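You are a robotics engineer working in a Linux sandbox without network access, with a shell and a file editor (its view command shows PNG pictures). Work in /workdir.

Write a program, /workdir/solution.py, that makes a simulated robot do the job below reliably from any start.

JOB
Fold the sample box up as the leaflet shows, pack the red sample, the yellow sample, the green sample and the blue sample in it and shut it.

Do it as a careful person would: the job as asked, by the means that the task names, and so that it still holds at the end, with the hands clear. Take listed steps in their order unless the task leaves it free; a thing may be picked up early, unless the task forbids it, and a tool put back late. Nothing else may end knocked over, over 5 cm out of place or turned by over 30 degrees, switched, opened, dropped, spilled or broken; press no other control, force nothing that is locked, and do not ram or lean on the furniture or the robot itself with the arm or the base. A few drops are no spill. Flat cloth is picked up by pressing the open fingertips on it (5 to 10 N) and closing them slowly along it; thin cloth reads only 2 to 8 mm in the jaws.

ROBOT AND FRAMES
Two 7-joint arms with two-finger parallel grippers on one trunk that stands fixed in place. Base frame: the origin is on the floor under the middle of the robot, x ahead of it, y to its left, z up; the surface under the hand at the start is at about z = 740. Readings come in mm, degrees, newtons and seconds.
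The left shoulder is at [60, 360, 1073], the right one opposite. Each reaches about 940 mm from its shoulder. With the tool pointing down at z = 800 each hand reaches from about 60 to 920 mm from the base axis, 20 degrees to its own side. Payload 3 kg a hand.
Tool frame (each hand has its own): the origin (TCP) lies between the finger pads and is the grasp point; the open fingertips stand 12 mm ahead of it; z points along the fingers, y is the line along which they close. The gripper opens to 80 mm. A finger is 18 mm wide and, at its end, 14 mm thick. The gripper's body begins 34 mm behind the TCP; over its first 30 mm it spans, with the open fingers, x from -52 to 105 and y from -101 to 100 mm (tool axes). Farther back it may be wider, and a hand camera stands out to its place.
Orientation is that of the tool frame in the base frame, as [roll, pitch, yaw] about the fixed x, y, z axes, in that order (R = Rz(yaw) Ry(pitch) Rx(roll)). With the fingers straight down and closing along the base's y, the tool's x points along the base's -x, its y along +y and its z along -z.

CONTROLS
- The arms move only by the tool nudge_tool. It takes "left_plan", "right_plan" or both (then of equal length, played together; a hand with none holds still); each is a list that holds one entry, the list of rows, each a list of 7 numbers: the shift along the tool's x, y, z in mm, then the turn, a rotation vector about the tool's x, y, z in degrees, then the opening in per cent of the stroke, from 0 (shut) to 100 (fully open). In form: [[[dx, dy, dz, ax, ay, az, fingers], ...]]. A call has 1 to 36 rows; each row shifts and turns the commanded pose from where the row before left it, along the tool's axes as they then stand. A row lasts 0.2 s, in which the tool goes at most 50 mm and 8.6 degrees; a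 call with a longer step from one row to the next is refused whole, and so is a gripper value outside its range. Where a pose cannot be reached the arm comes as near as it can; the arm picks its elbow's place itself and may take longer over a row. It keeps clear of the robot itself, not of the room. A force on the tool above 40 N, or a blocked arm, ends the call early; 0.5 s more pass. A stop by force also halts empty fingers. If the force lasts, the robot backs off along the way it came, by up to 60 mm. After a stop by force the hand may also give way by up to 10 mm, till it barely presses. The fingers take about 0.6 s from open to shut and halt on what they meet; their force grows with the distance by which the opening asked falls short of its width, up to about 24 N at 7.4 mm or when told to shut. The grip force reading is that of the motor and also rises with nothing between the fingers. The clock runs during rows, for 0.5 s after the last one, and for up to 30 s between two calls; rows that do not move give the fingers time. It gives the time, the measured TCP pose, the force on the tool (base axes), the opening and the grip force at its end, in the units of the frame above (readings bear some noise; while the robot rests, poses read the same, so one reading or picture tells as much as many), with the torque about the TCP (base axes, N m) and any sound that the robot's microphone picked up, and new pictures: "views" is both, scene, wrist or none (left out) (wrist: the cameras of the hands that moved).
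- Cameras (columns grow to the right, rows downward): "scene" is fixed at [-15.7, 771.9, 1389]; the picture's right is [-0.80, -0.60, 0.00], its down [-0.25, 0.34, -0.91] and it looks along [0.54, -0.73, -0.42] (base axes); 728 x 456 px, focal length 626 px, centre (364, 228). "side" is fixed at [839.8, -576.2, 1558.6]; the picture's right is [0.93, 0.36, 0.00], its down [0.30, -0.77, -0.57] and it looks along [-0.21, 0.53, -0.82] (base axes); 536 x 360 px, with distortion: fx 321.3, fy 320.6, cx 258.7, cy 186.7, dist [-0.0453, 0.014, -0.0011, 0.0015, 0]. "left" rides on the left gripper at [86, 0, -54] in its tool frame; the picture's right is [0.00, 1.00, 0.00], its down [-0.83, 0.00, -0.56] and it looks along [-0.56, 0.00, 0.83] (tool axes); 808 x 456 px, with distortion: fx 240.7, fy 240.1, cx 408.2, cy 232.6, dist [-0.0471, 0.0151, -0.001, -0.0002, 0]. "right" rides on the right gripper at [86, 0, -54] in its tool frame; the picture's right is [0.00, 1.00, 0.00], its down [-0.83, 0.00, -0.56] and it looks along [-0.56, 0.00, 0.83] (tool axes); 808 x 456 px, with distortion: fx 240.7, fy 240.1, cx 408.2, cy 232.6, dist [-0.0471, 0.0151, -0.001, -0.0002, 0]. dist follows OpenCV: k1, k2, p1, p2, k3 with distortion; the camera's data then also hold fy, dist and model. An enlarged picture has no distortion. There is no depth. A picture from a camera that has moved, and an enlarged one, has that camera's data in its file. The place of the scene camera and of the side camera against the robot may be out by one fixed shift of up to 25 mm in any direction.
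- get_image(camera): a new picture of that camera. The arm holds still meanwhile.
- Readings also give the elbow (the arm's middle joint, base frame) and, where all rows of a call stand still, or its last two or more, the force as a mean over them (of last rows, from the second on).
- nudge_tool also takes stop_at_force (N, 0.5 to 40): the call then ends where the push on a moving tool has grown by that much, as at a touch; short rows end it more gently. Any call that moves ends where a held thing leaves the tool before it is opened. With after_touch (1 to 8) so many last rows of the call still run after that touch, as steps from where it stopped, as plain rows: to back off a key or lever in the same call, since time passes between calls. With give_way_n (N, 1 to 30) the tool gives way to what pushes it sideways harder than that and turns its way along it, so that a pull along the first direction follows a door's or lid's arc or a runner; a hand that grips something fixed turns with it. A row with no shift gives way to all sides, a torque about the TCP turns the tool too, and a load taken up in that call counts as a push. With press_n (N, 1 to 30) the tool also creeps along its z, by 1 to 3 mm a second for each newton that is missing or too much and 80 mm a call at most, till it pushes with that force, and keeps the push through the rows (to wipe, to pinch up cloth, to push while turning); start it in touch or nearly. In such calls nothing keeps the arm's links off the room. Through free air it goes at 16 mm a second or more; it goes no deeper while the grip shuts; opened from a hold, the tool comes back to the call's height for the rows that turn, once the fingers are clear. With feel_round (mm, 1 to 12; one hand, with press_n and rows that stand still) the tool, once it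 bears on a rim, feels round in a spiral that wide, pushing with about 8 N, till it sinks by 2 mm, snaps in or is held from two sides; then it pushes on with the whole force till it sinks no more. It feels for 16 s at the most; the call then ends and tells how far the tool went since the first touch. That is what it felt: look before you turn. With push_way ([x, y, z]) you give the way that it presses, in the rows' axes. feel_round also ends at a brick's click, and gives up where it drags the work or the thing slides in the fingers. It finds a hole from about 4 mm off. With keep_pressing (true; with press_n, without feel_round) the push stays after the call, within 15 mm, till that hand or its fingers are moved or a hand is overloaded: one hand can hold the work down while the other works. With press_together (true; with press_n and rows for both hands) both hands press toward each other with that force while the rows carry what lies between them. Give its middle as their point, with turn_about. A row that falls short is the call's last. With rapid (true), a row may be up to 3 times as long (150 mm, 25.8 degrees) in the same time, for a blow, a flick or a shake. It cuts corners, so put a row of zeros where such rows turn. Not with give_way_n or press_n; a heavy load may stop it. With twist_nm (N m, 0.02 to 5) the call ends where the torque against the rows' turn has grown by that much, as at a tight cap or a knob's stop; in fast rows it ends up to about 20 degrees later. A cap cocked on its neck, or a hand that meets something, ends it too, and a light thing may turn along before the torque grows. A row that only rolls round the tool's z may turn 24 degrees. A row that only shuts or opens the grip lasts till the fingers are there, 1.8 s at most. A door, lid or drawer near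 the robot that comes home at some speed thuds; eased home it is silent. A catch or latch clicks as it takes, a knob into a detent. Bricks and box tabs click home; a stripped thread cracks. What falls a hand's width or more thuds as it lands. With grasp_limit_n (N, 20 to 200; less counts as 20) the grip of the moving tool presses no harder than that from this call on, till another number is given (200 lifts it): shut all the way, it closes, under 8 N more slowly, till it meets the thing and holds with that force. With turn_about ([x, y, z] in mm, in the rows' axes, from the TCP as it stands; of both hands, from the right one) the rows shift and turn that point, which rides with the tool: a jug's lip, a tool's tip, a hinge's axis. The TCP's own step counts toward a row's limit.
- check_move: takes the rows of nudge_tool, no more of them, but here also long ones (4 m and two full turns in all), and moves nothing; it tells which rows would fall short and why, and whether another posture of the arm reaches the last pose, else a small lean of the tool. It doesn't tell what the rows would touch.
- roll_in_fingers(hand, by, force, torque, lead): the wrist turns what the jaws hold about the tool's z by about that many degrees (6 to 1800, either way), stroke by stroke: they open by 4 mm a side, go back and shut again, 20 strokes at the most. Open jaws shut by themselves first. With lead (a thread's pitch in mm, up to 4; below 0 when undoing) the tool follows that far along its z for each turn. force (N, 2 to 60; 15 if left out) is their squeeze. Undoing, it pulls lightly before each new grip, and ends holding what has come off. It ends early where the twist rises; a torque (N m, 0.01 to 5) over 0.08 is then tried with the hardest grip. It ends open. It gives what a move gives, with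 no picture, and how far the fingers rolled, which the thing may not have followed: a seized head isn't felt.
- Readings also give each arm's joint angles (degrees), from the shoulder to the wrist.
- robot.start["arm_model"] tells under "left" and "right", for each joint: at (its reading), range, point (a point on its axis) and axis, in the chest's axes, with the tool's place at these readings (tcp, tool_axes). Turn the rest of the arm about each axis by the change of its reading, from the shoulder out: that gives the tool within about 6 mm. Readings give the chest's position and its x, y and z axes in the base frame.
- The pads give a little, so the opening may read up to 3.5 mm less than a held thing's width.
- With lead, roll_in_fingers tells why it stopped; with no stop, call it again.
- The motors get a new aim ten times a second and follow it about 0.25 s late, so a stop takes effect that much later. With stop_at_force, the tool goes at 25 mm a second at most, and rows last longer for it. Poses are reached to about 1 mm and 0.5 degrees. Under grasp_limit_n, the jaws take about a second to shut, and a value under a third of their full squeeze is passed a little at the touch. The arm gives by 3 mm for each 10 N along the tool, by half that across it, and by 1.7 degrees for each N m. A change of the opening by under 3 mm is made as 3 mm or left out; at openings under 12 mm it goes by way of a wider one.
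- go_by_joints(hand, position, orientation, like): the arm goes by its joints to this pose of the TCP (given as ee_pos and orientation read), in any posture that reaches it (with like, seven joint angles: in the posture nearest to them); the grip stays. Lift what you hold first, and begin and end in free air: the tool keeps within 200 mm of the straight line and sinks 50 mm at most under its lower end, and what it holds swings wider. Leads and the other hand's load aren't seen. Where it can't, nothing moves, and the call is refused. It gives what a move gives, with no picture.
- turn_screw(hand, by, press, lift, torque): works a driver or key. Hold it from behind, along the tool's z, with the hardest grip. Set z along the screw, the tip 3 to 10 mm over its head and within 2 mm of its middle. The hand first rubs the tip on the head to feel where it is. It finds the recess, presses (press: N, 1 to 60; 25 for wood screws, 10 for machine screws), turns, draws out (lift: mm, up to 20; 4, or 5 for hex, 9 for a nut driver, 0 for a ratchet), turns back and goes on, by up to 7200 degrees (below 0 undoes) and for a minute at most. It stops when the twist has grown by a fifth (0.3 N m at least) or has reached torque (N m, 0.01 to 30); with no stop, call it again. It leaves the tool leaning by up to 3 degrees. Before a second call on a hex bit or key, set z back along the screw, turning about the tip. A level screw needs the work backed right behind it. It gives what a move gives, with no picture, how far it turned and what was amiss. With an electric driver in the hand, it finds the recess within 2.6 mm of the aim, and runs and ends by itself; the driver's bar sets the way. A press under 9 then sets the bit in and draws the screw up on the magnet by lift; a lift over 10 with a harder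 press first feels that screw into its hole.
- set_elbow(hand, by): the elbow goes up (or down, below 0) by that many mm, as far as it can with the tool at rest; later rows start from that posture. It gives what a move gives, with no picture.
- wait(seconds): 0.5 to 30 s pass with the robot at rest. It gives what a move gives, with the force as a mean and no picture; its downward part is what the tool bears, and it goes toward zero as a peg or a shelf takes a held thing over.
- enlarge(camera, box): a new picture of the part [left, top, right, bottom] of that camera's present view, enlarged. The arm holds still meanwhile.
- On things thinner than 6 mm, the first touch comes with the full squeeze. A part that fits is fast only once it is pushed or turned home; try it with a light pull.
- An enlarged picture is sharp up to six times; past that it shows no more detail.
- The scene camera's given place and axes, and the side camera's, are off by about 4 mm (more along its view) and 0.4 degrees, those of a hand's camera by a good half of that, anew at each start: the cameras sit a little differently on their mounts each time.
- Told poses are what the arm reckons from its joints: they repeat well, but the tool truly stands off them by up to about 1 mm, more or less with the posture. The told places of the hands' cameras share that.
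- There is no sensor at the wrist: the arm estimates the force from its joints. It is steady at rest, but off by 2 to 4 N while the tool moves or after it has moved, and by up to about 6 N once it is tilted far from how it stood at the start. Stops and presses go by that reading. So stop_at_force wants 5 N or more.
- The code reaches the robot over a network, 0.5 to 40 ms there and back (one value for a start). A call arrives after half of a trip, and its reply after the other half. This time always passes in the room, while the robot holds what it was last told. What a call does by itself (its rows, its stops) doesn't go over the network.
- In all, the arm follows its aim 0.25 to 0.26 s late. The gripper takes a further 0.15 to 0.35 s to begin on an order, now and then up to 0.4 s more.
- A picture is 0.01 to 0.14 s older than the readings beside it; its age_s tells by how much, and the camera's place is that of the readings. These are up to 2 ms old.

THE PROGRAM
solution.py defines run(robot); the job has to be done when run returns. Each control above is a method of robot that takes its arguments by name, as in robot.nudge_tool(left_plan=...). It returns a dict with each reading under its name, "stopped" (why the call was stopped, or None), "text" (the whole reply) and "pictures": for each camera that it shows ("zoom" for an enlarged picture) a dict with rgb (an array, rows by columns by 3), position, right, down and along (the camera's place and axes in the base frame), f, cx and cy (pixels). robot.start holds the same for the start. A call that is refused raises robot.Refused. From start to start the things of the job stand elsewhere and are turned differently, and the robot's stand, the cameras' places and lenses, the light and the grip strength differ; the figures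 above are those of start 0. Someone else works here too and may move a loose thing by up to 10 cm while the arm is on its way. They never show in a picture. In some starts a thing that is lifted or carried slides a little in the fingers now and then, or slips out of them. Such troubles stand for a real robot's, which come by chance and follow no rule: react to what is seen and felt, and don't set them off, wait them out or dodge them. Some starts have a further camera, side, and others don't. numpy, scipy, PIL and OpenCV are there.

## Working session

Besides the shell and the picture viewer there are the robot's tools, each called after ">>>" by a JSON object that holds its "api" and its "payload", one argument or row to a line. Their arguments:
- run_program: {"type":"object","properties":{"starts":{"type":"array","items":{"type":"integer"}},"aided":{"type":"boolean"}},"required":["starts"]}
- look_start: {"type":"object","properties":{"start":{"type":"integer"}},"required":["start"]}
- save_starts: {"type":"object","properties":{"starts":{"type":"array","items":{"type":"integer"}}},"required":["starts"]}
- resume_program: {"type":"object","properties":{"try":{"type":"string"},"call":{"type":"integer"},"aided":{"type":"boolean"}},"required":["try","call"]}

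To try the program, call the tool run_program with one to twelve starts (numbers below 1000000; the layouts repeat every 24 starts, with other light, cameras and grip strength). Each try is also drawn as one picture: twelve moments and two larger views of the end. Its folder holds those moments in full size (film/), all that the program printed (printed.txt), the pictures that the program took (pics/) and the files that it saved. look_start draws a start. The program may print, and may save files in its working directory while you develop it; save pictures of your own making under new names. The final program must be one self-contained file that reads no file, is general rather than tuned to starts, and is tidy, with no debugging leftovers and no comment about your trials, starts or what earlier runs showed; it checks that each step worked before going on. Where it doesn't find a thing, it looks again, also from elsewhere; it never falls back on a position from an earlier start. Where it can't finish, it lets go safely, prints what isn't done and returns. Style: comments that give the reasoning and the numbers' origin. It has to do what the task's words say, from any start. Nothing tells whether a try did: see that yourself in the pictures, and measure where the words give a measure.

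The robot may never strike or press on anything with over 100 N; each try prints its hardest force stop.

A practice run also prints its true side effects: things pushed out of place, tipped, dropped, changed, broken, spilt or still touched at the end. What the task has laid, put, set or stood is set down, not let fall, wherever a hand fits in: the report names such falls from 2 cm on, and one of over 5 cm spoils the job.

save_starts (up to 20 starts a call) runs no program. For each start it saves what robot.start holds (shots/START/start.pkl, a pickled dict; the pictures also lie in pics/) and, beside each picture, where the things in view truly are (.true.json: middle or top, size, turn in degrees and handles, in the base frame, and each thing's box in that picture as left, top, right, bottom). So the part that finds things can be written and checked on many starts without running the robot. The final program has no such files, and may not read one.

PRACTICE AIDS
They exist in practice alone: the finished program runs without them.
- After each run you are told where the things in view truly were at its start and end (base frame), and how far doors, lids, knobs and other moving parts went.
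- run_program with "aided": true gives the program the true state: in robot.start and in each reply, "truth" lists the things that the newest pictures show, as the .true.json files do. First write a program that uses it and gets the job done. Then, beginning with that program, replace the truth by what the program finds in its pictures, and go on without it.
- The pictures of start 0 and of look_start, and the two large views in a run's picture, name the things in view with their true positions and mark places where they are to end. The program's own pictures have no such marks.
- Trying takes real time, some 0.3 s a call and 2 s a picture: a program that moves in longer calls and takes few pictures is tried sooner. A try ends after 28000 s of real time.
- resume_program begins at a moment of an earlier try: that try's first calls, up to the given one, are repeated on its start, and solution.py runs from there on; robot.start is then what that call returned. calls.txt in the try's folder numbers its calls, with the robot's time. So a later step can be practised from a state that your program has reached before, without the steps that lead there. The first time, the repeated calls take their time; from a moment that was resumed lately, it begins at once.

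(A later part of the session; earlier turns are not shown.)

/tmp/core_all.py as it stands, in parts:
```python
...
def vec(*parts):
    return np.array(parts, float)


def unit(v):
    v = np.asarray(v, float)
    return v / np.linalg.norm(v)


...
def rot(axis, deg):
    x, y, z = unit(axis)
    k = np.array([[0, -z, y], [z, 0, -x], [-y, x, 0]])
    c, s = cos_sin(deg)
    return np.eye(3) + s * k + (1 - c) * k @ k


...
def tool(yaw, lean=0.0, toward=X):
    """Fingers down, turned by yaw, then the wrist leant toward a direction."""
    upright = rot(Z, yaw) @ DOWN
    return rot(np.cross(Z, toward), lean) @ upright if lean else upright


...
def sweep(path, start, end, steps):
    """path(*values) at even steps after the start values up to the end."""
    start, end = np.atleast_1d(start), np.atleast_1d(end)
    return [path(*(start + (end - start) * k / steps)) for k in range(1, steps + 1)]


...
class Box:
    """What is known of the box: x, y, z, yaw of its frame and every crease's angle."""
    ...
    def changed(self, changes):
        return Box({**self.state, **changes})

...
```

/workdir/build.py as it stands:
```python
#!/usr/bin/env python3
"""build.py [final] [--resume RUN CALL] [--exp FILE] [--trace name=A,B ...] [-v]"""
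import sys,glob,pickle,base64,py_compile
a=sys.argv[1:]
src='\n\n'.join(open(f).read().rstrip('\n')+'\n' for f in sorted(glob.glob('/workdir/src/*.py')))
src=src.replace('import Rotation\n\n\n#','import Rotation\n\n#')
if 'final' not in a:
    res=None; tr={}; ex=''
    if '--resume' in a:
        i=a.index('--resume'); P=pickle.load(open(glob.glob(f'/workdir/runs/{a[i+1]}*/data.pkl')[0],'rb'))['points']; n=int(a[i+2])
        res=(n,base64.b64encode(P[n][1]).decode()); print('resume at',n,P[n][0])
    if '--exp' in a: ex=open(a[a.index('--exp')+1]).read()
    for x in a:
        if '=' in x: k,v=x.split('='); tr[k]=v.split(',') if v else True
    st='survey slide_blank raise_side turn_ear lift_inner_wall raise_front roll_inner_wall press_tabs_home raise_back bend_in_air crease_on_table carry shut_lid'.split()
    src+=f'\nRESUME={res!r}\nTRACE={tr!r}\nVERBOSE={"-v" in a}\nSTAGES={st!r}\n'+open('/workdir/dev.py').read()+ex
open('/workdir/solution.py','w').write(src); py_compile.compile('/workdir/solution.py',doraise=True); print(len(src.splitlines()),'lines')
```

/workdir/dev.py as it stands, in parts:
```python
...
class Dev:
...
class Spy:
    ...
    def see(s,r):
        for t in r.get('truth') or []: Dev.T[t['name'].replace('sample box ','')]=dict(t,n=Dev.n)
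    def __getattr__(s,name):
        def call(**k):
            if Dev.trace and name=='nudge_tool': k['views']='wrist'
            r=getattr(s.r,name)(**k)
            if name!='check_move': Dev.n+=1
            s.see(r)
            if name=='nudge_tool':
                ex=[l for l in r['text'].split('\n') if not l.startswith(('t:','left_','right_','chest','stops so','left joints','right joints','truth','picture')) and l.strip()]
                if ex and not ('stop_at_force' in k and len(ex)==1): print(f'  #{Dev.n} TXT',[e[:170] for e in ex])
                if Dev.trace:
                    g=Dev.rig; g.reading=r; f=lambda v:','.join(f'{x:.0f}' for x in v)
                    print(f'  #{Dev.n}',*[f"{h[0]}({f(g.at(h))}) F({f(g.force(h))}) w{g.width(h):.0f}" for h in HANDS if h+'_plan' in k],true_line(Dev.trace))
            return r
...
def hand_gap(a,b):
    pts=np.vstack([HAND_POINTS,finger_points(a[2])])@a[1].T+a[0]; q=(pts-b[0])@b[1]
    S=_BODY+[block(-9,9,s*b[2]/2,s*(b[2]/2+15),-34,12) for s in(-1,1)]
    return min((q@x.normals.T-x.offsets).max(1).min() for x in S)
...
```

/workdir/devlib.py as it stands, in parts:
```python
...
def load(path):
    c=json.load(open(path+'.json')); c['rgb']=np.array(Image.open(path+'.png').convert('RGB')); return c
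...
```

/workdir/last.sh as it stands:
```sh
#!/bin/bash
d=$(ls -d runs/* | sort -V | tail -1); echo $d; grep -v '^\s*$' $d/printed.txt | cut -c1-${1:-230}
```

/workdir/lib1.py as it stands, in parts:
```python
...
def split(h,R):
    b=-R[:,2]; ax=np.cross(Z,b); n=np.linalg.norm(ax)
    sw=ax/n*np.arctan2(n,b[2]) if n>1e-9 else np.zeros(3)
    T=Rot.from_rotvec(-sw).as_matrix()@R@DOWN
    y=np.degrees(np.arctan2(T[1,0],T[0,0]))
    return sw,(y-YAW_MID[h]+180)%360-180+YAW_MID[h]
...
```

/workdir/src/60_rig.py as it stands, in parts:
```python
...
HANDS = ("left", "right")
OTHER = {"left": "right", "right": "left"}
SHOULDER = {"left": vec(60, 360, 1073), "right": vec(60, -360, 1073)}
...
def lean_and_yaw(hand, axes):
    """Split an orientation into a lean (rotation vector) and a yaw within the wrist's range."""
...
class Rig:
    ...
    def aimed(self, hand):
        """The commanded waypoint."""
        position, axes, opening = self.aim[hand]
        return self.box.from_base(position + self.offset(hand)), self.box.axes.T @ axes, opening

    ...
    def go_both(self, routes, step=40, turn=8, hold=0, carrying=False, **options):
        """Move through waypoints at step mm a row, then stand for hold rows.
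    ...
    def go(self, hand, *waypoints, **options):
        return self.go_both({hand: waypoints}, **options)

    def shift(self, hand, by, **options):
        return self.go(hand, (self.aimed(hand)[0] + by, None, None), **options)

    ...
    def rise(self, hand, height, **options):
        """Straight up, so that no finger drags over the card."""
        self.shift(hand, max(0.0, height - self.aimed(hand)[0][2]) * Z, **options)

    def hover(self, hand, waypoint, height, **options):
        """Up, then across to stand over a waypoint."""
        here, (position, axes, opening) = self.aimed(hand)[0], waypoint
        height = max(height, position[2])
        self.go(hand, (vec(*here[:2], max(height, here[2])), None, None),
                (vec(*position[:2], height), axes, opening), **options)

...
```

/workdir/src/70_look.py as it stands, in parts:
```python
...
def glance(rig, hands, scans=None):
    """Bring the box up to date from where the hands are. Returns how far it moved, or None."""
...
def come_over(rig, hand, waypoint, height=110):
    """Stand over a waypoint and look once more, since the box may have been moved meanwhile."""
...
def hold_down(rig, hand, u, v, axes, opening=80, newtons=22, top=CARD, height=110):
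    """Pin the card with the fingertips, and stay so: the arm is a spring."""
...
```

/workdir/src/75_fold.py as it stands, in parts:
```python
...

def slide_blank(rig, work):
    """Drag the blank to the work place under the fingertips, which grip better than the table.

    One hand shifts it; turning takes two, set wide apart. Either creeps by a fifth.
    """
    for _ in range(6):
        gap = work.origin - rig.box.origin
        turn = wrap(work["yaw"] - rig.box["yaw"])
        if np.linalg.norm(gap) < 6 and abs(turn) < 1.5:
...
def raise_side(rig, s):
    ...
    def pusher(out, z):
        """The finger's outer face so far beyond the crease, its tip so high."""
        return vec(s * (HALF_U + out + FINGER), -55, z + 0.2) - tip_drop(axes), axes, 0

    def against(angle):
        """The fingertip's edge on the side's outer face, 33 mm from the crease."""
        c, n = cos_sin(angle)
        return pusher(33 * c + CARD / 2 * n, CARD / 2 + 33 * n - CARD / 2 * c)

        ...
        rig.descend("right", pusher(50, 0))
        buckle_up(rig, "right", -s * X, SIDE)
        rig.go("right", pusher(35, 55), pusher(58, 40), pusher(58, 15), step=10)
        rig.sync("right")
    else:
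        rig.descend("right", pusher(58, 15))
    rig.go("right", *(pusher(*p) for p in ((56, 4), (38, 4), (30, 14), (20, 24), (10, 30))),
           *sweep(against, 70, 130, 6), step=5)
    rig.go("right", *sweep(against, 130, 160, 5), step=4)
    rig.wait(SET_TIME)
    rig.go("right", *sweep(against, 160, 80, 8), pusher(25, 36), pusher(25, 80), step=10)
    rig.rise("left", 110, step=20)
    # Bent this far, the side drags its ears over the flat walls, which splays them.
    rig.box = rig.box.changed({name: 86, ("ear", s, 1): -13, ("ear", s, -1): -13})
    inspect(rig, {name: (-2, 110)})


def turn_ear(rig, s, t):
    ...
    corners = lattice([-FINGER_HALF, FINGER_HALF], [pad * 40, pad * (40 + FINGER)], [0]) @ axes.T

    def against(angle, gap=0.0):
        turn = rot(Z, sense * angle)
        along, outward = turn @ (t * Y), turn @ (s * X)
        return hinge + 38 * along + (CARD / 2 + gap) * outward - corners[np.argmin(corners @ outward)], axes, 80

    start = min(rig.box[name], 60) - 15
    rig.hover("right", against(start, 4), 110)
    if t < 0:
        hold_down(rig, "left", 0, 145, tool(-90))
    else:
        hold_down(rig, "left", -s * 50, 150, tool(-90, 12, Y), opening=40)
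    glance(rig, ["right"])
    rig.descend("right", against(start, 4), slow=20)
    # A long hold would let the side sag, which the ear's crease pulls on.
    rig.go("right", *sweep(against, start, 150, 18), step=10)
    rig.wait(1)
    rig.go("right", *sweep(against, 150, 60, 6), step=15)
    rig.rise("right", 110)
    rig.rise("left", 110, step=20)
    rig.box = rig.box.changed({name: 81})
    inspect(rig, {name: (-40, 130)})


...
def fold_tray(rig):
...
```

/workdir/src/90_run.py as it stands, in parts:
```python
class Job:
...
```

```bash
cd /workdir; python3 - <<'E'
s=open('dev.py').read()
s=s.replace("            s.see(r)\n","            s.see(r)\n            if 'left_joint angles' in r: Dev.extra.setdefault('calls',[]).append((Dev.n,name,{k:v for k,v in r.items() if k.startswith(('left_','right_','stopped'))},'other arm' in r['text']))\n")
open('dev.py','w').write(s)
E
cat > /tmp/e2.py <<'E'
def experiment(robot):
    job=Job(robot); rig=job.rig; rig.box=Box(dict(x=600,y=-170,z=900,yaw=0))
    rng=np.random.default_rng(1); Dev.extra['model']=robot.start['arm_model']; Dev.extra['probes']=[]
    for i in range(36):
        L=(vec(rng.uniform(-50,50),rng.uniform(30,150),rng.uniform(0,100)),tool(rng.choice([-90,-90,0]),rng.choice([0,8,15]),Y),80)
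        Rp=vec(rng.uniform(-110,140),L[0][1]-300,rng.uniform(0,100)); Ra=tool(rng.choice([90,90,-30,30,150]),rng.choice([0,0,12]),-Y)
        try:
            rig.go('right',(vec(rig.aimed('right')[0][0],-290,50),None,None))
            rig.go_both({'left':[L],'right':[(Rp,Ra,80)]})
        except Trouble as e: print(i,'setup',e); continue
        d=300
        while d>20 and min(hand_gap((Rp+(300-d+5)*Y,Ra,80),L),hand_gap(L,(Rp+(300-d+5)*Y,Ra,80)))>2: d-=5
        try: rig.go('right',(Rp+(300-d)*Y,None,None),step=10)
        except Trouble: pass
        hit='other arm' in rig.reading['text']
        Dev.extra['probes'].append((hit,{k:v for k,v in rig.reading.items() if k.startswith(('left_','right_'))}))
E
./build.py --exp /tmp/e2.py
```

```text
1652 lines
```

>>> {"api": "run_program", "payload": {
  "starts": [0]
}}

```text
start 0: the program ran to its end; ended at 356 s after 108 calls; force stops 0; side effects: none; picture: runs/064_start0/film.png
truly, at the start (base frame, mm): sample box middle [660.0, -165.0, 741.0], turned 176.0 degrees; red sample middle [561.0, 61.0, 755.0], turned 115.0 degrees; sample box inside top [660.0, -167.0, 743.0], turned 176.0 degrees; yellow sample middle [805.0, 85.0, 755.0], turned 39.0 degrees; green sample middle [733.0, 71.0, 755.0], turned -105.0 degrees; blue sample middle [659.0, 139.0, 755.0], turned -146.0 degrees; sample box back wall middle [653.0, -260.0, 741.0], turned to -0.0 degrees (shut 90.0, open 0.0); sample box right back ear middle [540.0, -251.0, 741.0], turned to 0.0 degrees (shut 90.0, open 0.0); sample box lid middle [647.0, -348.0, 741.0], turned to 0.0 degrees (shut 90.0, open 0.0); sample box right lid wing middle [543.0, -344.0, 741.0], turned to 0.0 degrees (shut 90.0, open 0.0); sample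 box right side middle [546.0, -158.0, 741.0], turned to 0.0 degrees (shut 90.0, open 0.0); sample box left back ear middle [767.0, -267.0, 741.0], turned to 0.0 degrees (shut 90.0, open 0.0); sample box lid flap middle [641.0, -433.0, 741.0], turned to 0.0 degrees (shut 90.0, open 0.0); sample box left lid wing middle [751.0, -358.0, 741.0], turned to 0.0 degrees (shut 90.0, open 0.0); sample box left side middle [774.0, -173.0, 741.0], turned to 0.0 degrees (shut 90.0, open 0.0); sample box front wall middle [667.0, -71.0, 741.0], turned to -0.0 degrees (shut 90.0, open 0.0)
truly, at the end (base frame, mm): sample box middle [660.0, -165.0, 741.0], turned 176.0 degrees; red sample middle [561.0, 61.0, 755.0], turned 115.0 degrees; sample box inside top [660.0, -167.0, 743.0], turned 176.0 degrees; yellow sample middle [805.0, 85.0, 755.0], turned 39.0 degrees; green sample middle [733.0, 71.0, 755.0], turned -105.0 degrees; blue sample middle [659.0, 139.0, 755.0], turned -146.0 degrees; sample box right front ear middle [553.0, -61.0, 741.0], turned to -0.0 degrees (shut 90.0, open 0.0); sample box right side middle [546.0, -158.0, 741.0], turned to 0.0 degrees (shut 90.0, open 0.0); sample box front wall middle [667.0, -71.0, 741.0], turned to -0.0 degrees (shut 90.0, open 0.0); sample box wall top middle [668.0, -46.0, 741.0], turned to -0.0 degrees (shut 90.0, open 0.0); sample box inner wall middle [670.0, -20.0, 741.0], turned to 0.0 degrees (shut 90.0, open 0.0); sample box back wall middle [653.0, -260.0, 741.0], turned to -0.0 degrees (shut 90.0, open 0.0); sample box right back ear middle [540.0, -251.0, 741.0], turned to 0.0 degrees (shut 90.0, open 0.0); sample box lid middle [647.0, -348.0, 741.0], turned to 0.0 degrees (shut 90.0, open 0.0); sample box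 left back ear middle [767.0, -267.0, 741.0], turned to 0.0 degrees (shut 90.0, open 0.0); sample box left side middle [774.0, -173.0, 741.0], turned to 0.0 degrees (shut 90.0, open 0.0)
truly, parts that move: sample box back wall turns from 90 (shut) to 0 (open) degrees: -0 at the start, -0 to -0 on the way, -0 at the end; sample box right back ear turns from 90 (shut) to 0 (open) degrees: 0 at the start, 0 to 0 on the way, 0 at the end; sample box lid turns from 90 (shut) to 0 (open) degrees: 0 at the start, 0 to 0 on the way, 0 at the end; sample box right lid wing turns from 90 (shut) to 0 (open) degrees: 0 at the start, 0 to 0 on the way, 0 at the end; sample box right side turns from 90 (shut) to 0 (open) degrees: 0 at the start, 0 to 0 on the way, 0 at the end; sample box left back ear turns from 90 (shut) to 0 (open) degrees: 0 at the start, 0 to 0 on the way, 0 at the end; sample box lid flap turns from 90 (shut) to 0 (open) degrees: 0 at the start, 0 to 0 on the way, 0 at the end; sample box left lid wing turns from 90 (shut) to 0 (open) degrees: 0 at the start, 0 to 0 on the way, 0 at the end
```

```bash
cd /workdir; ./last.sh 200 | grep -v "would meet the other" | head; cat > armfk.py <<'E'
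from core import *
MODEL=pickle.load(open('/workdir/shots/0/start.pkl','rb'))['arm_model']
def fk(h,q):
    m=MODEL[h]; R=np.eye(3); t=vec(0,0,1073); P=[];Ax=[]
    for a,p,at,x in zip(m['axis'],m['point'],m['at'],q):
        P.append(R@vec(*p)+t); Ax.append(R@vec(*a)); r=rot(a,x-at); t=t+R@(vec(*p)-r@vec(*p)); R=R@r
    return np.array(P),np.array(Ax),R@vec(*m['tcp'])+t,R@np.array(m['tool_axes']).T
def segd(a,b,c,d):
    s=np.linspace(0,1,30)[:,None]; return np.linalg.norm((a+(b-a)*s)[:,None]-(c+(d-c)*s)[None],axis=2).min()
E
python3 - <<'E'
import sys; sys.path.insert(0,'/workdir')
from armfk import *
D=pickle.load(open('runs/064_start0/data.pkl','rb'))['extra']['probes']
for hit,r in D:
    (PL,AL,tl,RL),(PR,AR,tr,RR)=fk('left',r['left_joint angles']),fk('right',r['right_joint angles'])
    f=lambda P,t,R:(P[4],t-207*R[:,2],t-100*R[:,2])
    wl,jl,fl=f(PL,tl,RL); wr,jr,fr=f(PR,tr,RR)
    print(int(hit),(tl-tr).round(),'w-w %.0f j-j %.0f 7-7 %.0f wl-7r %.0f wr-7l %.0f fore %.0f'%(np.linalg.norm(wl-wr),np.linalg.norm(jl-jr),segd(jl,fl,jr,fr),segd(wl,wl,jr,fr),segd(wr,wr,jl,fl),segd(PL[3],wl,PR[3],wr)),'yaw',round(lean_and_yaw('left',RL)[1]),round(lean_and_yaw('right',RR)[1]),vec(*r['left_elbow']).round(),vec(*r['right_elbow']).round())
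E
```

```text
runs/064_start0
END 108  real=259
0 [ 33. 131. -28.] w-w 281 j-j 231 7-7 182 wl-7r 252 wr-7l 267 fore 281 yaw 0 90 [ 256.  262. 1315.] [ 186. -329. 1373.]
0 [-34. 129. -29.] w-w 274 j-j 230 7-7 181 wl-7r 276 wr-7l 234 fore 274 yaw 0 -30 [ 263.  240. 1299.] [ 222. -326. 1355.]
0 [ 40.  69. -12.] w-w 239 j-j 146 7-7 111 wl-7r 196 wr-7l 207 fore 239 yaw -90 90 [ 279.  257. 1292.] [ 192. -372. 1371.]
1 [-94.  88.  45.] w-w 285 j-j 173 7-7 147 wl-7r 252 wr-7l 200 fore 285 yaw 0 150 [ 230.  258. 1332.] [ 336. -511. 1161.]
0 [-80.  91. -25.] w-w 250 j-j 125 7-7 121 wl-7r 210 wr-7l 172 fore 250 yaw -90 90 [ 241.  274. 1331.] [ 337. -481. 1196.]
0 [136.  39. -11.] w-w 266 j-j 176 7-7 155 wl-7r 173 wr-7l 256 fore 266 yaw 0 30 [ 286.  199. 1245.] [ 223. -594. 1231.]
0 [ -8. 101.   8.] w-w 265 j-j 131 7-7 115 wl-7r 205 wr-7l 204 fore 265 yaw -90 90 [ 278.  248. 1289.] [ 286. -555. 1207.]
0 [-58. 160.  61.] w-w 294 j-j 181 7-7 171 wl-7r 257 wr-7l 224 fore 294 yaw 0 -30 [ 264.  229. 1291.] [ 319. -507. 1208.]
0 [ 77. 119.  86.] w-w 295 j-j 186 7-7 153 wl-7r 214 wr-7l 242 fore 295 yaw -90 150 [ 273.  277. 1306.] [ 304. -558. 1161.]
0 [-28. 124. -53.] w-w 302 j-j 176 7-7 147 wl-7r 231 wr-7l 240 fore 302 yaw -90 150 [ 283.  256. 1287.] [ 314. -548. 1155.]
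0 [-72. 103.  86.] w-w 318 j-j 208 7-7 169 wl-7r 281 wr-7l 224 fore 318 yaw 0 -30 [ 225.  246. 1331.] [ 294. -534. 1220.]
0 [ 90. 127.   9.] w-w 294 j-j 180 7-7 168 wl-7r 210 wr-7l 265 fore 294 yaw -90 150 [ 277.  272. 1300.] [ 282. -565. 1197.]
0 [49. 79. 51.] w-w 270 j-j 142 7-7 119 wl-7r 195 wr-7l 216 fore 270 yaw -90 90 [ 294.  204. 1240.] [ 260. -603. 1161.]
0 [-28. 108. -11.] w-w 256 j-j 113 7-7 112 wl-7r 196 wr-7l 186 fore 256 yaw -90 90 [ 274.  233. 1285.] [ 291. -565. 1180.]
0 [-119.   67.    2.] w-w 294 j-j 184 7-7 157 wl-7r 267 wr-7l 211 fore 294 yaw -90 90 [ 255.  274. 1321.] [ 351. -484. 1153.]
0 [ 33. 141.  -6.] w-w 316 j-j 197 7-7 170 wl-7r 241 wr-7l 276 fore 316 yaw 0 90 [ 253.  243. 1309.] [ 257. -590. 1195.]
0 [ -9. 205.  29.] w-w 332 j-j 207 7-7 205 wl-7r 275 wr-7l 277 fore 332 yaw 0 -30 [ 228.  241. 1326.] [ 236. -561. 1261.]
0 [ 14. 190.  41.] w-w 354 j-j 246 7-7 216 wl-7r 294 wr-7l 300 fore 354 yaw 0 -30 [ 237.  254. 1326.] [ 231. -564. 1263.]
0 [ -8.  79. -29.] w-w 266 j-j 126 7-7 101 wl-7r 194 wr-7l 200 fore 266 yaw -90 90 [ 266.  225. 1287.] [ 258. -604. 1163.]
0 [-92. 124.   5.] w-w 288 j-j 179 7-7 166 wl-7r 260 wr-7l 220 fore 288 yaw 0 90 [ 254.  246. 1310.] [ 348. -476. 1173.]
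0 [-60. 128. -58.] w-w 282 j-j 152 7-7 140 wl-7r 226 wr-7l 209 fore 282 yaw -90 150 [ 259.  242. 1303.] [ 291. -563. 1183.]
0 [ 36. 103. -15.] w-w 322 j-j 203 7-7 155 wl-7r 241 wr-7l 275 fore 322 yaw -90 30 [ 297.  264. 1276.] [ 275. -576. 1191.]
0 [ 15. 183. -65.] w-w 339 j-j 224 7-7 206 wl-7r 269 wr-7l 298 fore 339 yaw 0 -30 [ 234.  242. 1323.] [ 204. -554. 1292.]
0 [ 80. 110.  29.] w-w 317 j-j 201 7-7 168 wl-7r 236 wr-7l 276 fore 317 yaw -90 30 [ 288.  256. 1283.] [ 264. -580. 1201.]
0 [-80. 138.  36.] w-w 308 j-j 188 7-7 172 wl-7r 265 wr-7l 236 fore 308 yaw 0 90 [ 215.  266. 1345.] [ 327. -516. 1178.]
0 [ 39. 132. -26.] w-w 320 j-j 192 7-7 165 wl-7r 245 wr-7l 272 fore 320 yaw -90 150 [ 286.  240. 1276.] [ 228. -617. 1184.]
1 [-170.   23.  -26.] w-w 261 j-j 185 7-7 176 wl-7r 265 wr-7l 174 fore 260 yaw 0 90 [ 240.  231. 1313.] [ 378. -413. 1128.]
0 [-70.  73.  60.] w-w 251 j-j 135 7-7 111 wl-7r 213 wr-7l 166 fore 251 yaw -90 90 [ 263.  270. 1313.] [ 357. -469. 1154.]
0 [-44. 144. -28.] w-w 318 j-j 191 7-7 169 wl-7r 261 wr-7l 250 fore 318 yaw -90 30 [ 274.  232. 1284.] [ 272. -583. 1184.]
0 [ 48. 132.  -7.] w-w 290 j-j 166 7-7 153 wl-7r 213 wr-7l 252 fore 290 yaw -90 30 [ 258.  273. 1318.] [ 266. -543. 1248.]
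0 [-65. 121.  -9.] w-w 305 j-j 187 7-7 161 wl-7r 260 wr-7l 242 fore 305 yaw -90 -30 [ 228.  293. 1345.] [ 298. -490. 1255.]
0 [-159.  117.   41.] w-w 295 j-j 202 7-7 197 wl-7r 287 wr-7l 206 fore 295 yaw -90 30 [ 247.  254. 1319.] [ 351. -470. 1172.]
0 [ 63. 136.   9.] w-w 283 j-j 149 7-7 149 wl-7r 200 wr-7l 237 fore 283 yaw -90 30 [ 253.  253. 1314.] [ 241. -573. 1241.]
0 [-85. 101.  26.] w-w 324 j-j 214 7-7 171 wl-7r 289 wr-7l 241 fore 324 yaw -90 30 [ 261.  268. 1313.] [ 314. -529. 1190.]
1 [132.  71. -51.] w-w 267 j-j 173 7-7 160 wl-7r 173 wr-7l 252 fore 267 yaw -90 90 [ 308.  209. 1223.] [ 233. -594. 1222.]
0 [-78. 143. -52.] w-w 324 j-j 219 7-7 194 wl-7r 285 wr-7l 265 fore 324 yaw 0 -30 [ 253.  221. 1297.] [ 276. -533. 1246.]
```

```bash
cd /workdir; python3 - <<'E'
import sys; sys.path.insert(0,'/workdir')
from armfk import *
X_=pickle.load(open('runs/064_start0/data.pkl','rb'))['extra']
D=X_['probes']
def parts(h,r):
    P,A_,t,R=fk(h,r[h+'_joint angles']); w=P[4]; z=R[:,2]
    return dict(fore=(P[3],w),w=(w,w),l6=(w,t-207*z),top=(t-207*z,t-270*z),l7=(t-207*z,t-100*z),hand=(t-65*z-70*R[:,1],t-65*z+70*R[:,1]),hc=(t-65*z,t-65*z),cam=(t+R@vec(90,0,-60),)*2)
rows=[]
for hit,r in D:
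    a,b=parts('left',r),parts('right',r)
    rows.append((hit,{(i,j):min(segd(*a[i],*b[j]),segd(*a[j],*b[i])) for i in a for j in a if i<=j}))
for k in rows[0][1]:
    print(k,[round(d[k]) for h,d in rows if h],'nonhit min',sorted(round(d[k]) for h,d in rows if not h)[:3])
E
grep -v '^\s*$' runs/064_start0/printed.txt | cut -c1-200
```

```text
('fore', 'fore') [285, 260, 267] nonhit min [239, 250, 251]
('fore', 'w') [285, 260, 267] nonhit min [239, 250, 251]
('fore', 'l6') [220, 174, 183] nonhit min [172, 180, 185]
('fore', 'top') [220, 174, 183] nonhit min [170, 180, 185]
('fore', 'l7') [200, 174, 173] nonhit min [166, 172, 173]
('fore', 'hand') [142, 192, 178] nonhit min [153, 169, 175]
('fore', 'hc') [207, 229, 191] nonhit min [177, 196, 208]
('w', 'w') [285, 261, 267] nonhit min [239, 250, 251]
('l6', 'w') [220, 174, 183] nonhit min [172, 180, 185]
('l6', 'l6') [173, 173, 171] nonhit min [113, 125, 126]
('l6', 'top') [168, 172, 168] nonhit min [112, 122, 122]
('l6', 'l7') [157, 173, 162] nonhit min [112, 115, 116]
('top', 'w') [220, 174, 183] nonhit min [170, 180, 185]
('top', 'top') [168, 183, 168] nonhit min [112, 122, 122]
('l7', 'w') [200, 174, 173] nonhit min [166, 172, 173]
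('l7', 'top') [157, 181, 165] nonhit min [112, 115, 116]
('l7', 'l7') [147, 176, 160] nonhit min [101, 111, 111]
('hand', 'w') [142, 197, 178] nonhit min [153, 169, 175]
('hand', 'l6') [127, 159, 147] nonhit min [116, 120, 127]
('hand', 'top') [129, 159, 147] nonhit min [116, 120, 127]
('hand', 'l7') [100, 107, 106] nonhit min [82, 92, 93]
('hand', 'hand') [116, 103, 94] nonhit min [69, 73, 76]
('hand', 'hc') [117, 110, 113] nonhit min [88, 92, 93]
('hc', 'w') [207, 229, 191] nonhit min [177, 196, 208]
('hc', 'l6') [172, 210, 184] nonhit min [135, 148, 157]
('hc', 'top') [172, 210, 188] nonhit min [135, 148, 157]
('hc', 'l7') [140, 175, 158] nonhit min [94, 106, 107]
('hc', 'hc') [146, 176, 163] nonhit min [97, 100, 111]
('cam', 'fore') [243, 279, 272] nonhit min [216, 220, 223]
('cam', 'w') [243, 287, 272] nonhit min [216, 220, 223]
('cam', 'l6') [234, 254, 248] nonhit min [175, 184, 185]
('cam', 'top') [235, 254, 248] nonhit min [175, 184, 185]
('cam', 'l7') [210, 213, 219] nonhit min [96, 106, 125]
('cam', 'hand') [201, 178, 186] nonhit min [56, 66, 74]
('cam', 'hc') [214, 210, 220] nonhit min [78, 94, 115]
('cam', 'cam') [304, 288, 297] nonhit min [128, 139, 148]
  #12 TXT ['right hand out of reach, approached as far as the arm can: row 22 (row 22: the arm would meet the other arm; short by 10.0 mm and 0.0 degrees)']
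  #81 TXT ['right hand out of reach, approached as far as the arm can: row 28 (row 28: the arm would meet the other arm; short by 10.0 mm and 0.0 degrees)']
  #105 TXT ['right hand out of reach, approached as far as the arm can: row 24 (row 24: the arm would meet the other arm; short by 10.0 mm and 0.0 degrees)']
END 108  real=259
```

```bash
cd /workdir; python3 - <<'E'
import sys; sys.path.insert(0,'/workdir')
from armfk import *
D=pickle.load(open('runs/064_start0/data.pkl','rb'))['extra']['probes']
def parts(h,r):
    P,A_,t,R=fk(h,r[h+'_joint angles']); w=P[4]; z=R[:,2]; f=unit(P[3]-w)
    d=dict(l6=(w,t-207*z),top=(t-207*z,t-260*z),l7=(t-207*z,t-110*z),hand=(t-65*z-70*R[:,1],t-65*z+70*R[:,1]))
    for s in (1,-1): d[f'b{s}']=(w+s*85*A_[5],w+s*75*A_[5]+130*f)
    return d
rows=[]
for hit,r in D:
    a,b=parts('left',r),parts('right',r)
    rows.append((hit,{(i,j):segd(*a[i],*b[j]) for i in a for j in a}))
for k in rows[0][1]:
    h=[round(d[k]) for h,d in rows if h]; n=sorted(round(d[k]) for h,d in rows if not h)[:3]
    if min(h)<=n[0]+3: print(k,h,'nonhit min',n)
E
```

```text
('l6', 'b1') [170, 94, 277] nonhit min [131, 135, 150]
('top', 'b1') [170, 92, 287] nonhit min [128, 135, 150]
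('l7', 'b1') [151, 94, 289] nonhit min [128, 130, 131]
('hand', 'b1') [104, 166, 288] nonhit min [114, 137, 141]
('hand', 'b-1') [210, 242, 276] nonhit min [207, 219, 220]
('b1', 'b1') [279, 210, 359] nonhit min [249, 251, 255]
('b1', 'b-1') [401, 363, 354] nonhit min [352, 353, 359]
('b-1', 'l7') [248, 297, 98] nonhit min [99, 145, 155]
('b-1', 'b-1') [335, 316, 222] nonhit min [219, 253, 267]
```

```bash
cd /workdir; cat > guard.py <<'E'
import sys; sys.path.insert(0,'/workdir')
from armfk import *
def parts(h,r):
    P,A_,t,R=fk(h,r[h+'_joint angles']); w=P[4]; z=R[:,2]; f=unit(P[3]-w); s=1 if h=='right' else -1
    return (w+s*85*A_[5],w+s*75*A_[5]+130*f),[(w,t-207*z),(t-110*z,t-260*z),(t-65*z-70*R[:,1],t-65*z+70*R[:,1])],np.linalg.norm(w-SHOULDER[h])
def gd(r):
    a,b=parts('left',r),parts('right',r)
    return min(segd(*x[0],*s)-(10 if i==2 else 0) for x,y in((a,b),(b,a)) for i,s in enumerate(y[1])),a[2],b[2]
n=sys.argv[1] if len(sys.argv)>1 else sorted(glob.glob('/workdir/runs/*'))[-1].split('/')[-1][:3]
for d in sorted(glob.glob(f'/workdir/runs/{n}*/data.pkl')):
    D=pickle.load(open(d,'rb')); P=sorted(D['points']); C=D['extra']['calls']; out=[]
    for a,b in zip(P,P[1:]+[9999]):
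        c=[(gd(r),r) for n_,_,r,_ in C if a<n_<=b]
        if not c: continue
        g=np.array([x[0] for x in c]); s=''
        if g[:,0].min()<115: s+=f' guard{g[:,0].min():.0f}'
        for i,h in ((1,'L'),(2,'R')):
            if g[:,i].max()>700: s+=f' {h}far{g[:,i].max():.0f}'
            if g[:,i].min()<310: s+=f' {h}near{g[:,i].min():.0f}'
        for h in HANDS:
            q=np.array([r[h+'_joint angles'] for _,r in c]); R=np.array(MODEL[h]['range']); m=np.minimum(q-R[:,0],R[:,1]-q).min(0)
            for j in np.where(m<6)[0]: s+=f' {h[0]}J{j+1}:{m[j]:.0f}'
        f=max(np.linalg.norm(r[h+'_ft_force']) for _,r in c for h in HANDS)
        if f>30: s+=f' F{f:.0f}'
        if s: out.append(f"{D['points'][a][0]}{s}")
    print(d.split('/')[-2],'; '.join(out))
E
python3 - <<'E'
s=open('src/75_fold.py').read()
s=s.replace('''def slide_blank(''','''def step_off(rig, worker, height=65):
    """The working hand leaves sideways first: rising, the holder would meet its forearm."""
    rig.rise(worker, height, step=20)
    rig.shift(worker, vec(0, 110 if worker == "left" else -110, 30))
    rig.rise(OTHER[worker], 110, step=20)


def slide_blank(''')
s=s.replace('''pusher(25, 36), pusher(25, 80), step=10)
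    rig.rise("left", 110, step=20)
''','''pusher(25, 36), step=10)
    step_off(rig, "right")
''')
s=s.replace("sweep(against, 130, 160, 5)","sweep(against, 130, 168, 6)").replace("sweep(against, 160, 80, 8)","sweep(against, 168, 80, 8)")
s=s.replace('''    rig.rise("right", 110)
    rig.rise("left", 110, step=20)
    rig.box = rig.box.changed({name: 81})''','''    step_off(rig, "right")
    rig.box = rig.box.changed({name: 81})''')
s=s.replace('''    rig.hover("right", against(start, 4), 110)
    if t < 0:
        hold_down(rig, "left", 0, 145, tool(-90))
    else:
        hold_down(rig, "left", -s * 50, 150, tool(-90, 12, Y), opening=40)
    glance(rig, ["right"])
''','''    rig.hover("right", (vec(s * 100, -60, 0), axes, 80), 110)
    hold_down(rig, "left", -s * 40 * (t > 0), 155, tool(-90, 14, Y), opening=50)
    rig.go("right", (vec(s * 100, -60, 70), None, None))
    come_over(rig, "right", against(start, 4), 70)
''')
open('src/75_fold.py','w').write(s)
E
cat > /tmp/e1.py <<'E'
def experiment(robot):
    job=Job(robot); rig=job.rig
    fold_tray(rig)
E
./build.py --exp /tmp/e1.py --resume 063 61 raise_side=NS,FS,FFE,NFE roll_inner_wall=FW,WT,IW,FFE,FS
```

```text
resume at 61 raise_side[1]
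1643 lines
```

>>> {"api": "resume_program", "payload": {
  "try": "063_start0",
  "call": 61,
  "aided": true
}}

```text
start 0: the program ran to its end; ended at 608 s after 259 calls; force stops 3, the hardest at 46 N; side effects: none; picture: runs/065_start0/film.png
truly, at the start (base frame, mm): sample box middle [660.0, -165.0, 741.0], turned 176.0 degrees; red sample middle [561.0, 61.0, 755.0], turned 115.0 degrees; sample box inside top [660.0, -167.0, 743.0], turned 176.0 degrees; yellow sample middle [805.0, 85.0, 755.0], turned 39.0 degrees; green sample middle [733.0, 71.0, 755.0], turned -105.0 degrees; blue sample middle [659.0, 139.0, 755.0], turned -146.0 degrees; sample box back wall middle [653.0, -260.0, 741.0], turned to -0.0 degrees (shut 90.0, open 0.0); sample box right back ear middle [540.0, -251.0, 741.0], turned to 0.0 degrees (shut 90.0, open 0.0); sample box lid middle [647.0, -348.0, 741.0], turned to 0.0 degrees (shut 90.0, open 0.0); sample box right lid wing middle [543.0, -344.0, 741.0], turned to 0.0 degrees (shut 90.0, open 0.0); sample box right side middle [546.0, -158.0, 741.0], turned to 0.0 degrees (shut 90.0, open 0.0); sample box left back ear middle [767.0, -267.0, 741.0], turned to 0.0 degrees (shut 90.0, open 0.0); sample box lid flap middle [641.0, -433.0, 741.0], turned to 0.0 degrees (shut 90.0, open 0.0); sample box left lid wing middle [751.0, -358.0, 741.0], turned to 0.0 degrees (shut 90.0, open 0.0); sample box left side middle [774.0, -173.0, 741.0], turned to 0.0 degrees (shut 90.0, open 0.0); sample box front wall middle [667.0, -71.0, 741.0], turned to -0.0 degrees (shut 90.0, open 0.0)
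truly, at the end (base frame, mm): sample box middle [621.0, -175.0, 742.0], turned -177.0 degrees; red sample middle [561.0, 61.0, 755.0], turned 115.0 degrees; sample box inside top [622.0, -177.0, 743.0], turned -177.0 degrees; yellow sample middle [805.0, 85.0, 755.0], turned 39.0 degrees; green sample middle [733.0, 71.0, 755.0], turned -105.0 degrees; blue sample middle [659.0, 139.0, 755.0], turned -146.0 degrees; sample box inner wall middle [616.0, -85.0, 804.0], turned to 1.5 degrees (shut 90.0, open 0.0); sample box wall top middle [616.0, -76.0, 780.0], turned to 56.0 degrees (shut 90.0, open 0.0); sample box front wall middle [616.0, -89.0, 759.0], turned to 51.3 degrees (shut 90.0, open 0.0); sample box left front ear middle [681.0, -101.0, 765.0], turned to 85.2 degrees (shut 90.0, open 0.0); sample box right front ear middle [552.0, -107.0, 766.0], turned to 83.1 degrees (shut 90.0, open 0.0); sample box right back ear middle [557.0, -251.0, 766.0], turned to 81.2 degrees (shut 90.0, open 0.0); sample box back wall middle [627.0, -269.0, 742.0], turned to -0.0 degrees (shut 90.0, open 0.0); sample box left back ear middle [693.0, -243.0, 765.0], turned to 81.3 degrees (shut 90.0, open 0.0); sample box lid middle [632.0, -358.0, 742.0], turned to 0.0 degrees (shut 90.0, open 0.0); sample box left side middle [714.0, -169.0, 764.0], turned to 87.4 degrees (shut 90.0, open 0.0)
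truly, parts that move: sample box back wall turns from 90 (shut) to 0 (open) degrees: -0 at the start, -0.1 to -0 on the way, -0 at the end; sample box right back ear turns from 90 (shut) to 0 (open) degrees: 0 at the start, -20 to 150.3 on the way, 81.2 at the end; sample box lid turns from 90 (shut) to 0 (open) degrees: 0 at the start, 0 to 0.1 on the way, 0 at the end; sample box right lid wing turns from 90 (shut) to 0 (open) degrees: 0 at the start, 0 to 0.1 on the way, 0.1 at the end; sample box right side turns from 90 (shut) to 0 (open) degrees: 0 at the start, -0.8 to 143.2 on the way, 84.8 at the end; sample box left back ear turns from 90 (shut) to 0 (open) degrees: 0 at the start, -33 to 150.1 on the way, 81.3 at the end; sample box lid flap turns from 90 (shut) to 0 (open) degrees: 0 at the start, 0 to 0 on the way, 0 at the end; sample box left lid wing turns from 90 (shut) to 0 (open) degrees: 0 at the start, 0 to 0.1 on the way, 0.1 at the end
```

```bash
cd /workdir; ./last.sh 150 | grep -v look1 | sed 's/NFE.*FFE/FFE/' | head -120; python3 guard.py
```

```text
runs/065_start0
>> #61 raise_side[1] t=96 real=0
  #62 r(160,-53,110) F(1,-1,-1) w0  |598,-170,1 y-1 t0
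  #63 l(-21,44,110) F(1,0,-1) w80  |598,-170,1 y-1 t0
  #65 l(-21,44,33) F(1,0,-1) w80  |598,-170,1 y-1 t0
  #66 l(-20,44,18) F(-1,1,-0) w80  |598,-170,1 y-1 t0
  #67 l(-19,44,16) F(-5,5,16) w80  |599,-171,0 y-1 t0
  #69 r(154,-52,29) F(0,-1,-0) w0  |599,-171,0 y-1 t0
  #70 r(154,-51,14) F(1,-2,3) w0  |599,-171,0 y-1 t0
  #71 r(148,-53,14) F(10,-4,-0) w0 FS1 |598,-171,0 y-2 t0
  #72 r(94,-51,53) F(1,-3,-2) w0 FS24 |598,-172,0 y-1 t0
  #73 r(161,-50,28) F(2,-1,0) w0 FS24 |598,-172,0 y-1 t0
  #74 r(86,-51,43) F(6,-2,-2) w0 FS124 |598,-172,0 y-2 t0
  #75 r(76,-50,34) F(3,-2,16) w0 FS143 FFE-16 |598,-172,0 y-2 t0
  #77 r(129,-51,50) F(-1,-2,-2) w0 FS87 FFE-15 |598,-172,0 y-2 t0
  #78 r(130,-50,65) F(0,-1,-3) w0 FS87 FFE-15 |598,-172,0 y-2 t0
  #79 r(131,-159,95) F(0,-1,-1) w0 FS87 FFE-15 |598,-172,0 y-1 t0
  #80 l(-21,44,110) F(-1,2,-2) w80 FS87 FFE-15 |598,-172,1 y-1 t0
  #81 l(-21,44,151) F(-0,2,-1) w80 FS87 FFE-15 |598,-172,1 y-1 t0
  #82 l(-84,329,260) F(0,1,-2) w80 FS87 FFE-15 |598,-172,1 y-1 t0
  #83 r(-20,-50,191) F(1,1,-2) w80 FS87 FFE-15 |598,-172,1 y-1 t0
  #85 r(-19,-51,191) F(1,-1,-3) w80 FS87 FFE-15 |598,-172,1 y-1 t0
#86 look2 ok 704/704 1s d(-1.5,1.0,-0.5) FS87/87
>> #86 raise_side[-1] t=153 real=81
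  #87 r(-161,-51,111) F(-0,0,-1) w0  |598,-172,1 y-1 t0
  #88 l(20,44,110) F(0,2,-2) w80 FS87 FFE-15 |598,-172,1 y-1 t0
  #90 l(20,44,33) F(1,1,-0) w80 FS87 FFE-15 |598,-172,1 y-1 t0
  #91 l(20,45,18) F(0,1,0) w80 FS87 FFE-15 |598,-172,1 y-1 t0
  #92 l(21,44,16) F(-4,4,18) w80 FS87 FFE-15 |599,-172,0 y-1 t0
  #94 r(-156,-50,29) F(-0,-2,-1) w0 FS87 FFE-15 |599,-173,0 y-1 t0
  #95 r(-154,-51,14) F(0,-1,-0) w0 FS87 FFE-15 |599,-173,0 y-1 t0
  #96 r(-142,-52,13) F(-10,-5,3) w0 NS-1 FS87 FFE-15 |603,-172,1 y-1 t0
  #97 r(-62,-51,53) F(-1,-2,-1) w0 NS8 FS87 FFE-15 |607,-170,0 y1 t0
  #98 r(-162,-50,30) F(0,-1,-1) w0 NS8 FS87 FFE-15 |607,-170,0 y1 t0
  #99 r(-85,-50,41) F(1,-2,0) w0 NS8 FS87 FFE-15 |607,-170,0 y1 t0
  #100 r(-72,-50,23) F(0,-1,0) w0 NS8 FS87 FFE-15 |607,-170,0 y1 t0
  #102 r(-130,-51,50) F(1,-2,-2) w0 NS8 FS87 FFE-15 |607,-170,0 y1 t0
  #103 r(-129,-50,65) F(0,-0,-2) w0 NS8 FS87 FFE-15 |607,-170,0 y1 t0
  #104 r(-129,-159,95) F(0,0,-3) w0 NS8 FS87 FFE-15 |607,-170,0 y1 t0
  #105 l(20,46,110) F(-1,0,-1) w80 NS8 FS87 FFE-15 |605,-170,1 y2 t0
  #106 l(20,46,150) F(-1,1,-1) w80 NS8 FS87 FFE-15 |605,-170,1 y2 t0
  #107 l(-85,329,260) F(-1,1,-1) w80 NS8 |605,-170,1 y2 t0
  #108 r(-20,-50,190) F(1,-1,-2) w80 NS8 FS87 |605,-170,1 y2 t0
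  #110 r(-20,-51,190) F(-1,0,-2) w80 NS8 FS87 |605,-170,1 y2 t0
#111 look2 ok 702/724 1s d(-1.6,0.6,-0.6) NS13/8 NFE-6/0 NBE-11/0
>> #111 raise_side[-1] t=214 real=171
  #112 r(-161,-51,110) F(1,-2,-1) w0 NS8 FS87 |605,-170,1 y2 t0
  #113 l(21,45,110) F(-1,1,-0) w80 NS8 FS87 FFE-15 |605,-170,1 y2 t0
  #115 l(20,44,33) F(0,1,0) w80 NS8 FS87 FFE-15 |605,-170,1 y2 t0
  #116 l(20,44,18) F(-1,1,0) w80 NS8 FS87 FFE-15 |605,-170,1 y2 t0
  #117 l(21,44,16) F(-6,5,17) w80 NS8 FS87 FFE-15 |606,-171,0 y2 t0
  #119 r(-155,-50,28) F(-1,-1,-0) w0 NS8 FS87 FFE-15 |606,-171,0 y2 t0
  #120 r(-155,-51,14) F(1,-3,-2) w0 NS8 FS87 FFE-15 |606,-171,0 y2 t0
  #121 r(-141,-51,12) F(-6,-4,1) w0 NS7 FS87 FFE-15 |611,-170,0 y2 t0
  #122 r(-85,-50,52) F(-3,-2,-3) w0 NS102 FS87 FFE-15 |615,-167,1 y4 t0
  #123 r(-161,-50,29) F(1,-0,-2) w0 NS50 FS87 FFE-15 |614,-168,0 y4 t0
  #124 r(-84,-50,45) F(-4,1,2) w0 NS107 FS87 FFE-15 |614,-168,0 y4 t0
  #125 r(-71,-50,31) F(-3,3,15) w0 NS140 FS87 FFE-15 |614,-168,0 y4 t0
  #127 r(-130,-50,50) F(1,-1,-2) w0 NS84 FS87 FFE-15 |614,-168,0 y4 t0
  #128 r(-130,-51,66) F(-0,-1,-2) w0 NS84 FS87 FFE-15 |614,-168,0 y4 t0
  #129 r(-130,-161,96) F(-1,-1,1) w0 NS84 FS87 FFE-15 |614,-168,0 y4 t0
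  #130 l(20,44,109) F(-0,0,-2) w80 NS84 FS87 FFE-15 |612,-168,0 y4 t0
  #131 l(19,44,150) F(0,0,-2) w80 NS84 FS87 FFE-15 |612,-168,0 y4 t0
  #132 l(-75,333,260) F(1,-1,-2) w80 NS84 NFE-7 |612,-168,0 y4 t0
  #133 r(-21,-50,191) F(1,-1,-2) w80 NS84 FS87 NFE-7 |612,-168,0 y4 t0
  #135 r(-20,-50,191) F(-0,-1,-1) w80 NS84 FS87 NFE-7 |612,-168,0 y4 t0
#136 look2 ok 584/600 1s d(-1.0,0.5,-0.3) NS84/84 NFE-13/-7 NBE-13/-7
>> #136 turn_ear[-1, -1] t=274 real=259
#159 look2 ok 598/602 1s d(-0.8,0.3,-0.2) NBE82/81
   hand gap 5 at 148
>> #159 turn_ear[1, -1] t=315 real=307
#182 look2 ok 582/598 1s d(-1.9,1.2,-0.3) FBE82/82
   hand gap 4 at 171
>> #182 turn_ear[-1, 1] t=353 real=352
#205 look2 ok 565/579 1s d(-1.6,1.2,-0.2) NFE82/82
   hand gap -12 at 194
>> #205 turn_ear[1, 1] t=392 real=404
#228 look2 ok 522/542 1s d(-1.3,0.9,-0.3) FFE81/80
   hand gap -11 at 217
>> #228 lift_inner_wall t=435 real=454
#247 look2 ok 540/554 1s d(-1.9,0.4,-0.4) WT19/19
>> #247 raise_front t=472 real=496
#266 look2 ok 516/550 1s d(-1.5,1.3,-0.3) FW41/38 WT27/32 IW5/1
   hand gap -1 at 257
>> #266 roll_inner_wall t=513 real=548
  #267 l(-1,181,121) F(1,2,-2) w38 FS82 FFE80 FW38 WT32 IW1 |616,-171,1 y4 t0
  #268 r(0,-126,108) F(-0,-4,-0) w80 FFE80 FW38 WT32 IW1 |616,-171,1 y4 t0
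  #270 r(-1,-125,31) F(0,-0,-1) w80 FW38 WT32 IW1 |616,-171,1 y4 t0
  #271 r(1,-125,18) F(2,-2,-1) w80 FW38 WT32 IW1 |616,-171,1 y4 t0
  #272 r(1,-125,15) F(-7,-3,20) w80 FW38 WT32 IW1 |616,-171,1 y4 t0
  #274 l(-1,181,99) F(0,2,0) w38 FW38 WT32 IW1 |616,-170,1 y4 t0
  #275 l(-0,182,84) F(1,2,2) w38 FFE80 FW38 WT32 IW1 |616,-170,1 y4 t0
  #276 l(0,78,62) F(-2,1,4) w38 FFE88 FW78 WT88 IW12 |616,-170,0 y4 t0
  #277 l(0,72,59) F(-2,3,5) w29 FFE93 FW79 WT94 IW10 |616,-170,0 y4 t0
  #278 l(0,70,58) F(-4,6,10) w28 FS91 FFE96 FW82 WT95 IW10 |616,-170,0 y4 t0
  #279 l(0,66,56) F(-4,6,15) w24 FS92 FFE97 FW85 WT94 IW13 |616,-170,0 y4 t0
  #280 l(1,65,55) F(-8,11,25) w25 FS90 FFE89 FW85 WT94 IW14 |616,-170,0 y4 t0
  #281 TXT ['stopped in row 4 (left hand): the force on the tool passed its limit at 43 N (the readings are from after the stop); the commanded pose i
  #281 l(2,64,56) F(1,2,3) w34 FS90 FFE90 FW89 WT94 IW6 |618,-171,0 y4 t0
rolling the inner wall in: stopped in row 4 (left hand): the force on the tool passed its limit at 43 N (the readings are from after the stop); the co
>> #284 roll_inner_wall t=547 real=610
  #285 l(-1,182,119) F(1,1,-2) w38 FFE85 FW50 WT54 IW1 |617,-171,1 y4 t0
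  #286 r(-1,-125,108) F(-0,-0,0) w80 FFE85 FW50 WT54 IW1 |617,-171,1 y4 t0
  #288 r(-1,-125,31) F(0,-2,-2) w80 FW50 WT54 IW1 |617,-171,1 y4 t0
  #289 r(-1,-125,16) F(-0,-1,-2) w80 FW50 WT54 IW1 |617,-171,1 y4 t0
  #290 r(1,-126,15) F(-9,-2,22) w80 FW50 WT54 IW1 |618,-171,1 y4 t0
  #292 l(-1,182,98) F(0,1,-3) w38 FW50 WT54 IW1 |618,-171,1 y4 t0
  #293 l(0,182,84) F(-1,1,-2) w38 FW50 WT54 IW1 |618,-171,1 y4 t0
  #294 l(-0,79,62) F(0,-0,2) w39 FFE88 FW72 WT94 IW9 |618,-171,1 y4 t0
  #295 l(-0,75,60) F(-2,5,6) w28 FFE89 FW70 WT96 IW10 |618,-171,0 y4 t0
  #296 l(0,71,59) F(-3,7,12) w28 FFE100 FW74 WT95 IW12 |618,-171,0 y4 t0
  #297 l(-0,68,58) F(-6,10,20) w27 FFE104 FW78 WT94 IW12 |618,-171,0 y4 t0
  #298 l(0,65,58) F(-7,10,30) w26 FFE89 FW81 WT94 IW11 |618,-171,0 y4 t0
  #299 TXT ['stopped in row 3 (left hand): the force on the tool passed its limit at 45 N (the readings are from after the stop); the commanded pose i
  #299 l(2,65,59) F(3,1,4) w35 FS90 FFE90 FW88 WT92 IW6 |620,-174,0 y4 t0
rolling the inner wall in: stopped in row 3 (left hand): the force on the tool passed its limit at 45 N (the readings are from after the stop); the co
>> #302 roll_inner_wall t=578 real=673
  #303 l(-0,182,118) F(1,0,-2) w38 FFE85 FW51 WT56 IW2 |620,-174,1 y4 t0
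  #304 r(-1,-125,109) F(-1,-0,-2) w80 FFE85 FW51 WT56 IW2 |620,-174,1 y4 t0
  #306 r(-1,-125,31) F(0,-0,-1) w80 FW51 WT56 IW2 |620,-174,1 y4 t0
065_start0 raise_side[1] guard98; raise_side[-1] Rnear309; roll_inner_wall F32; roll_inner_wall F33
```

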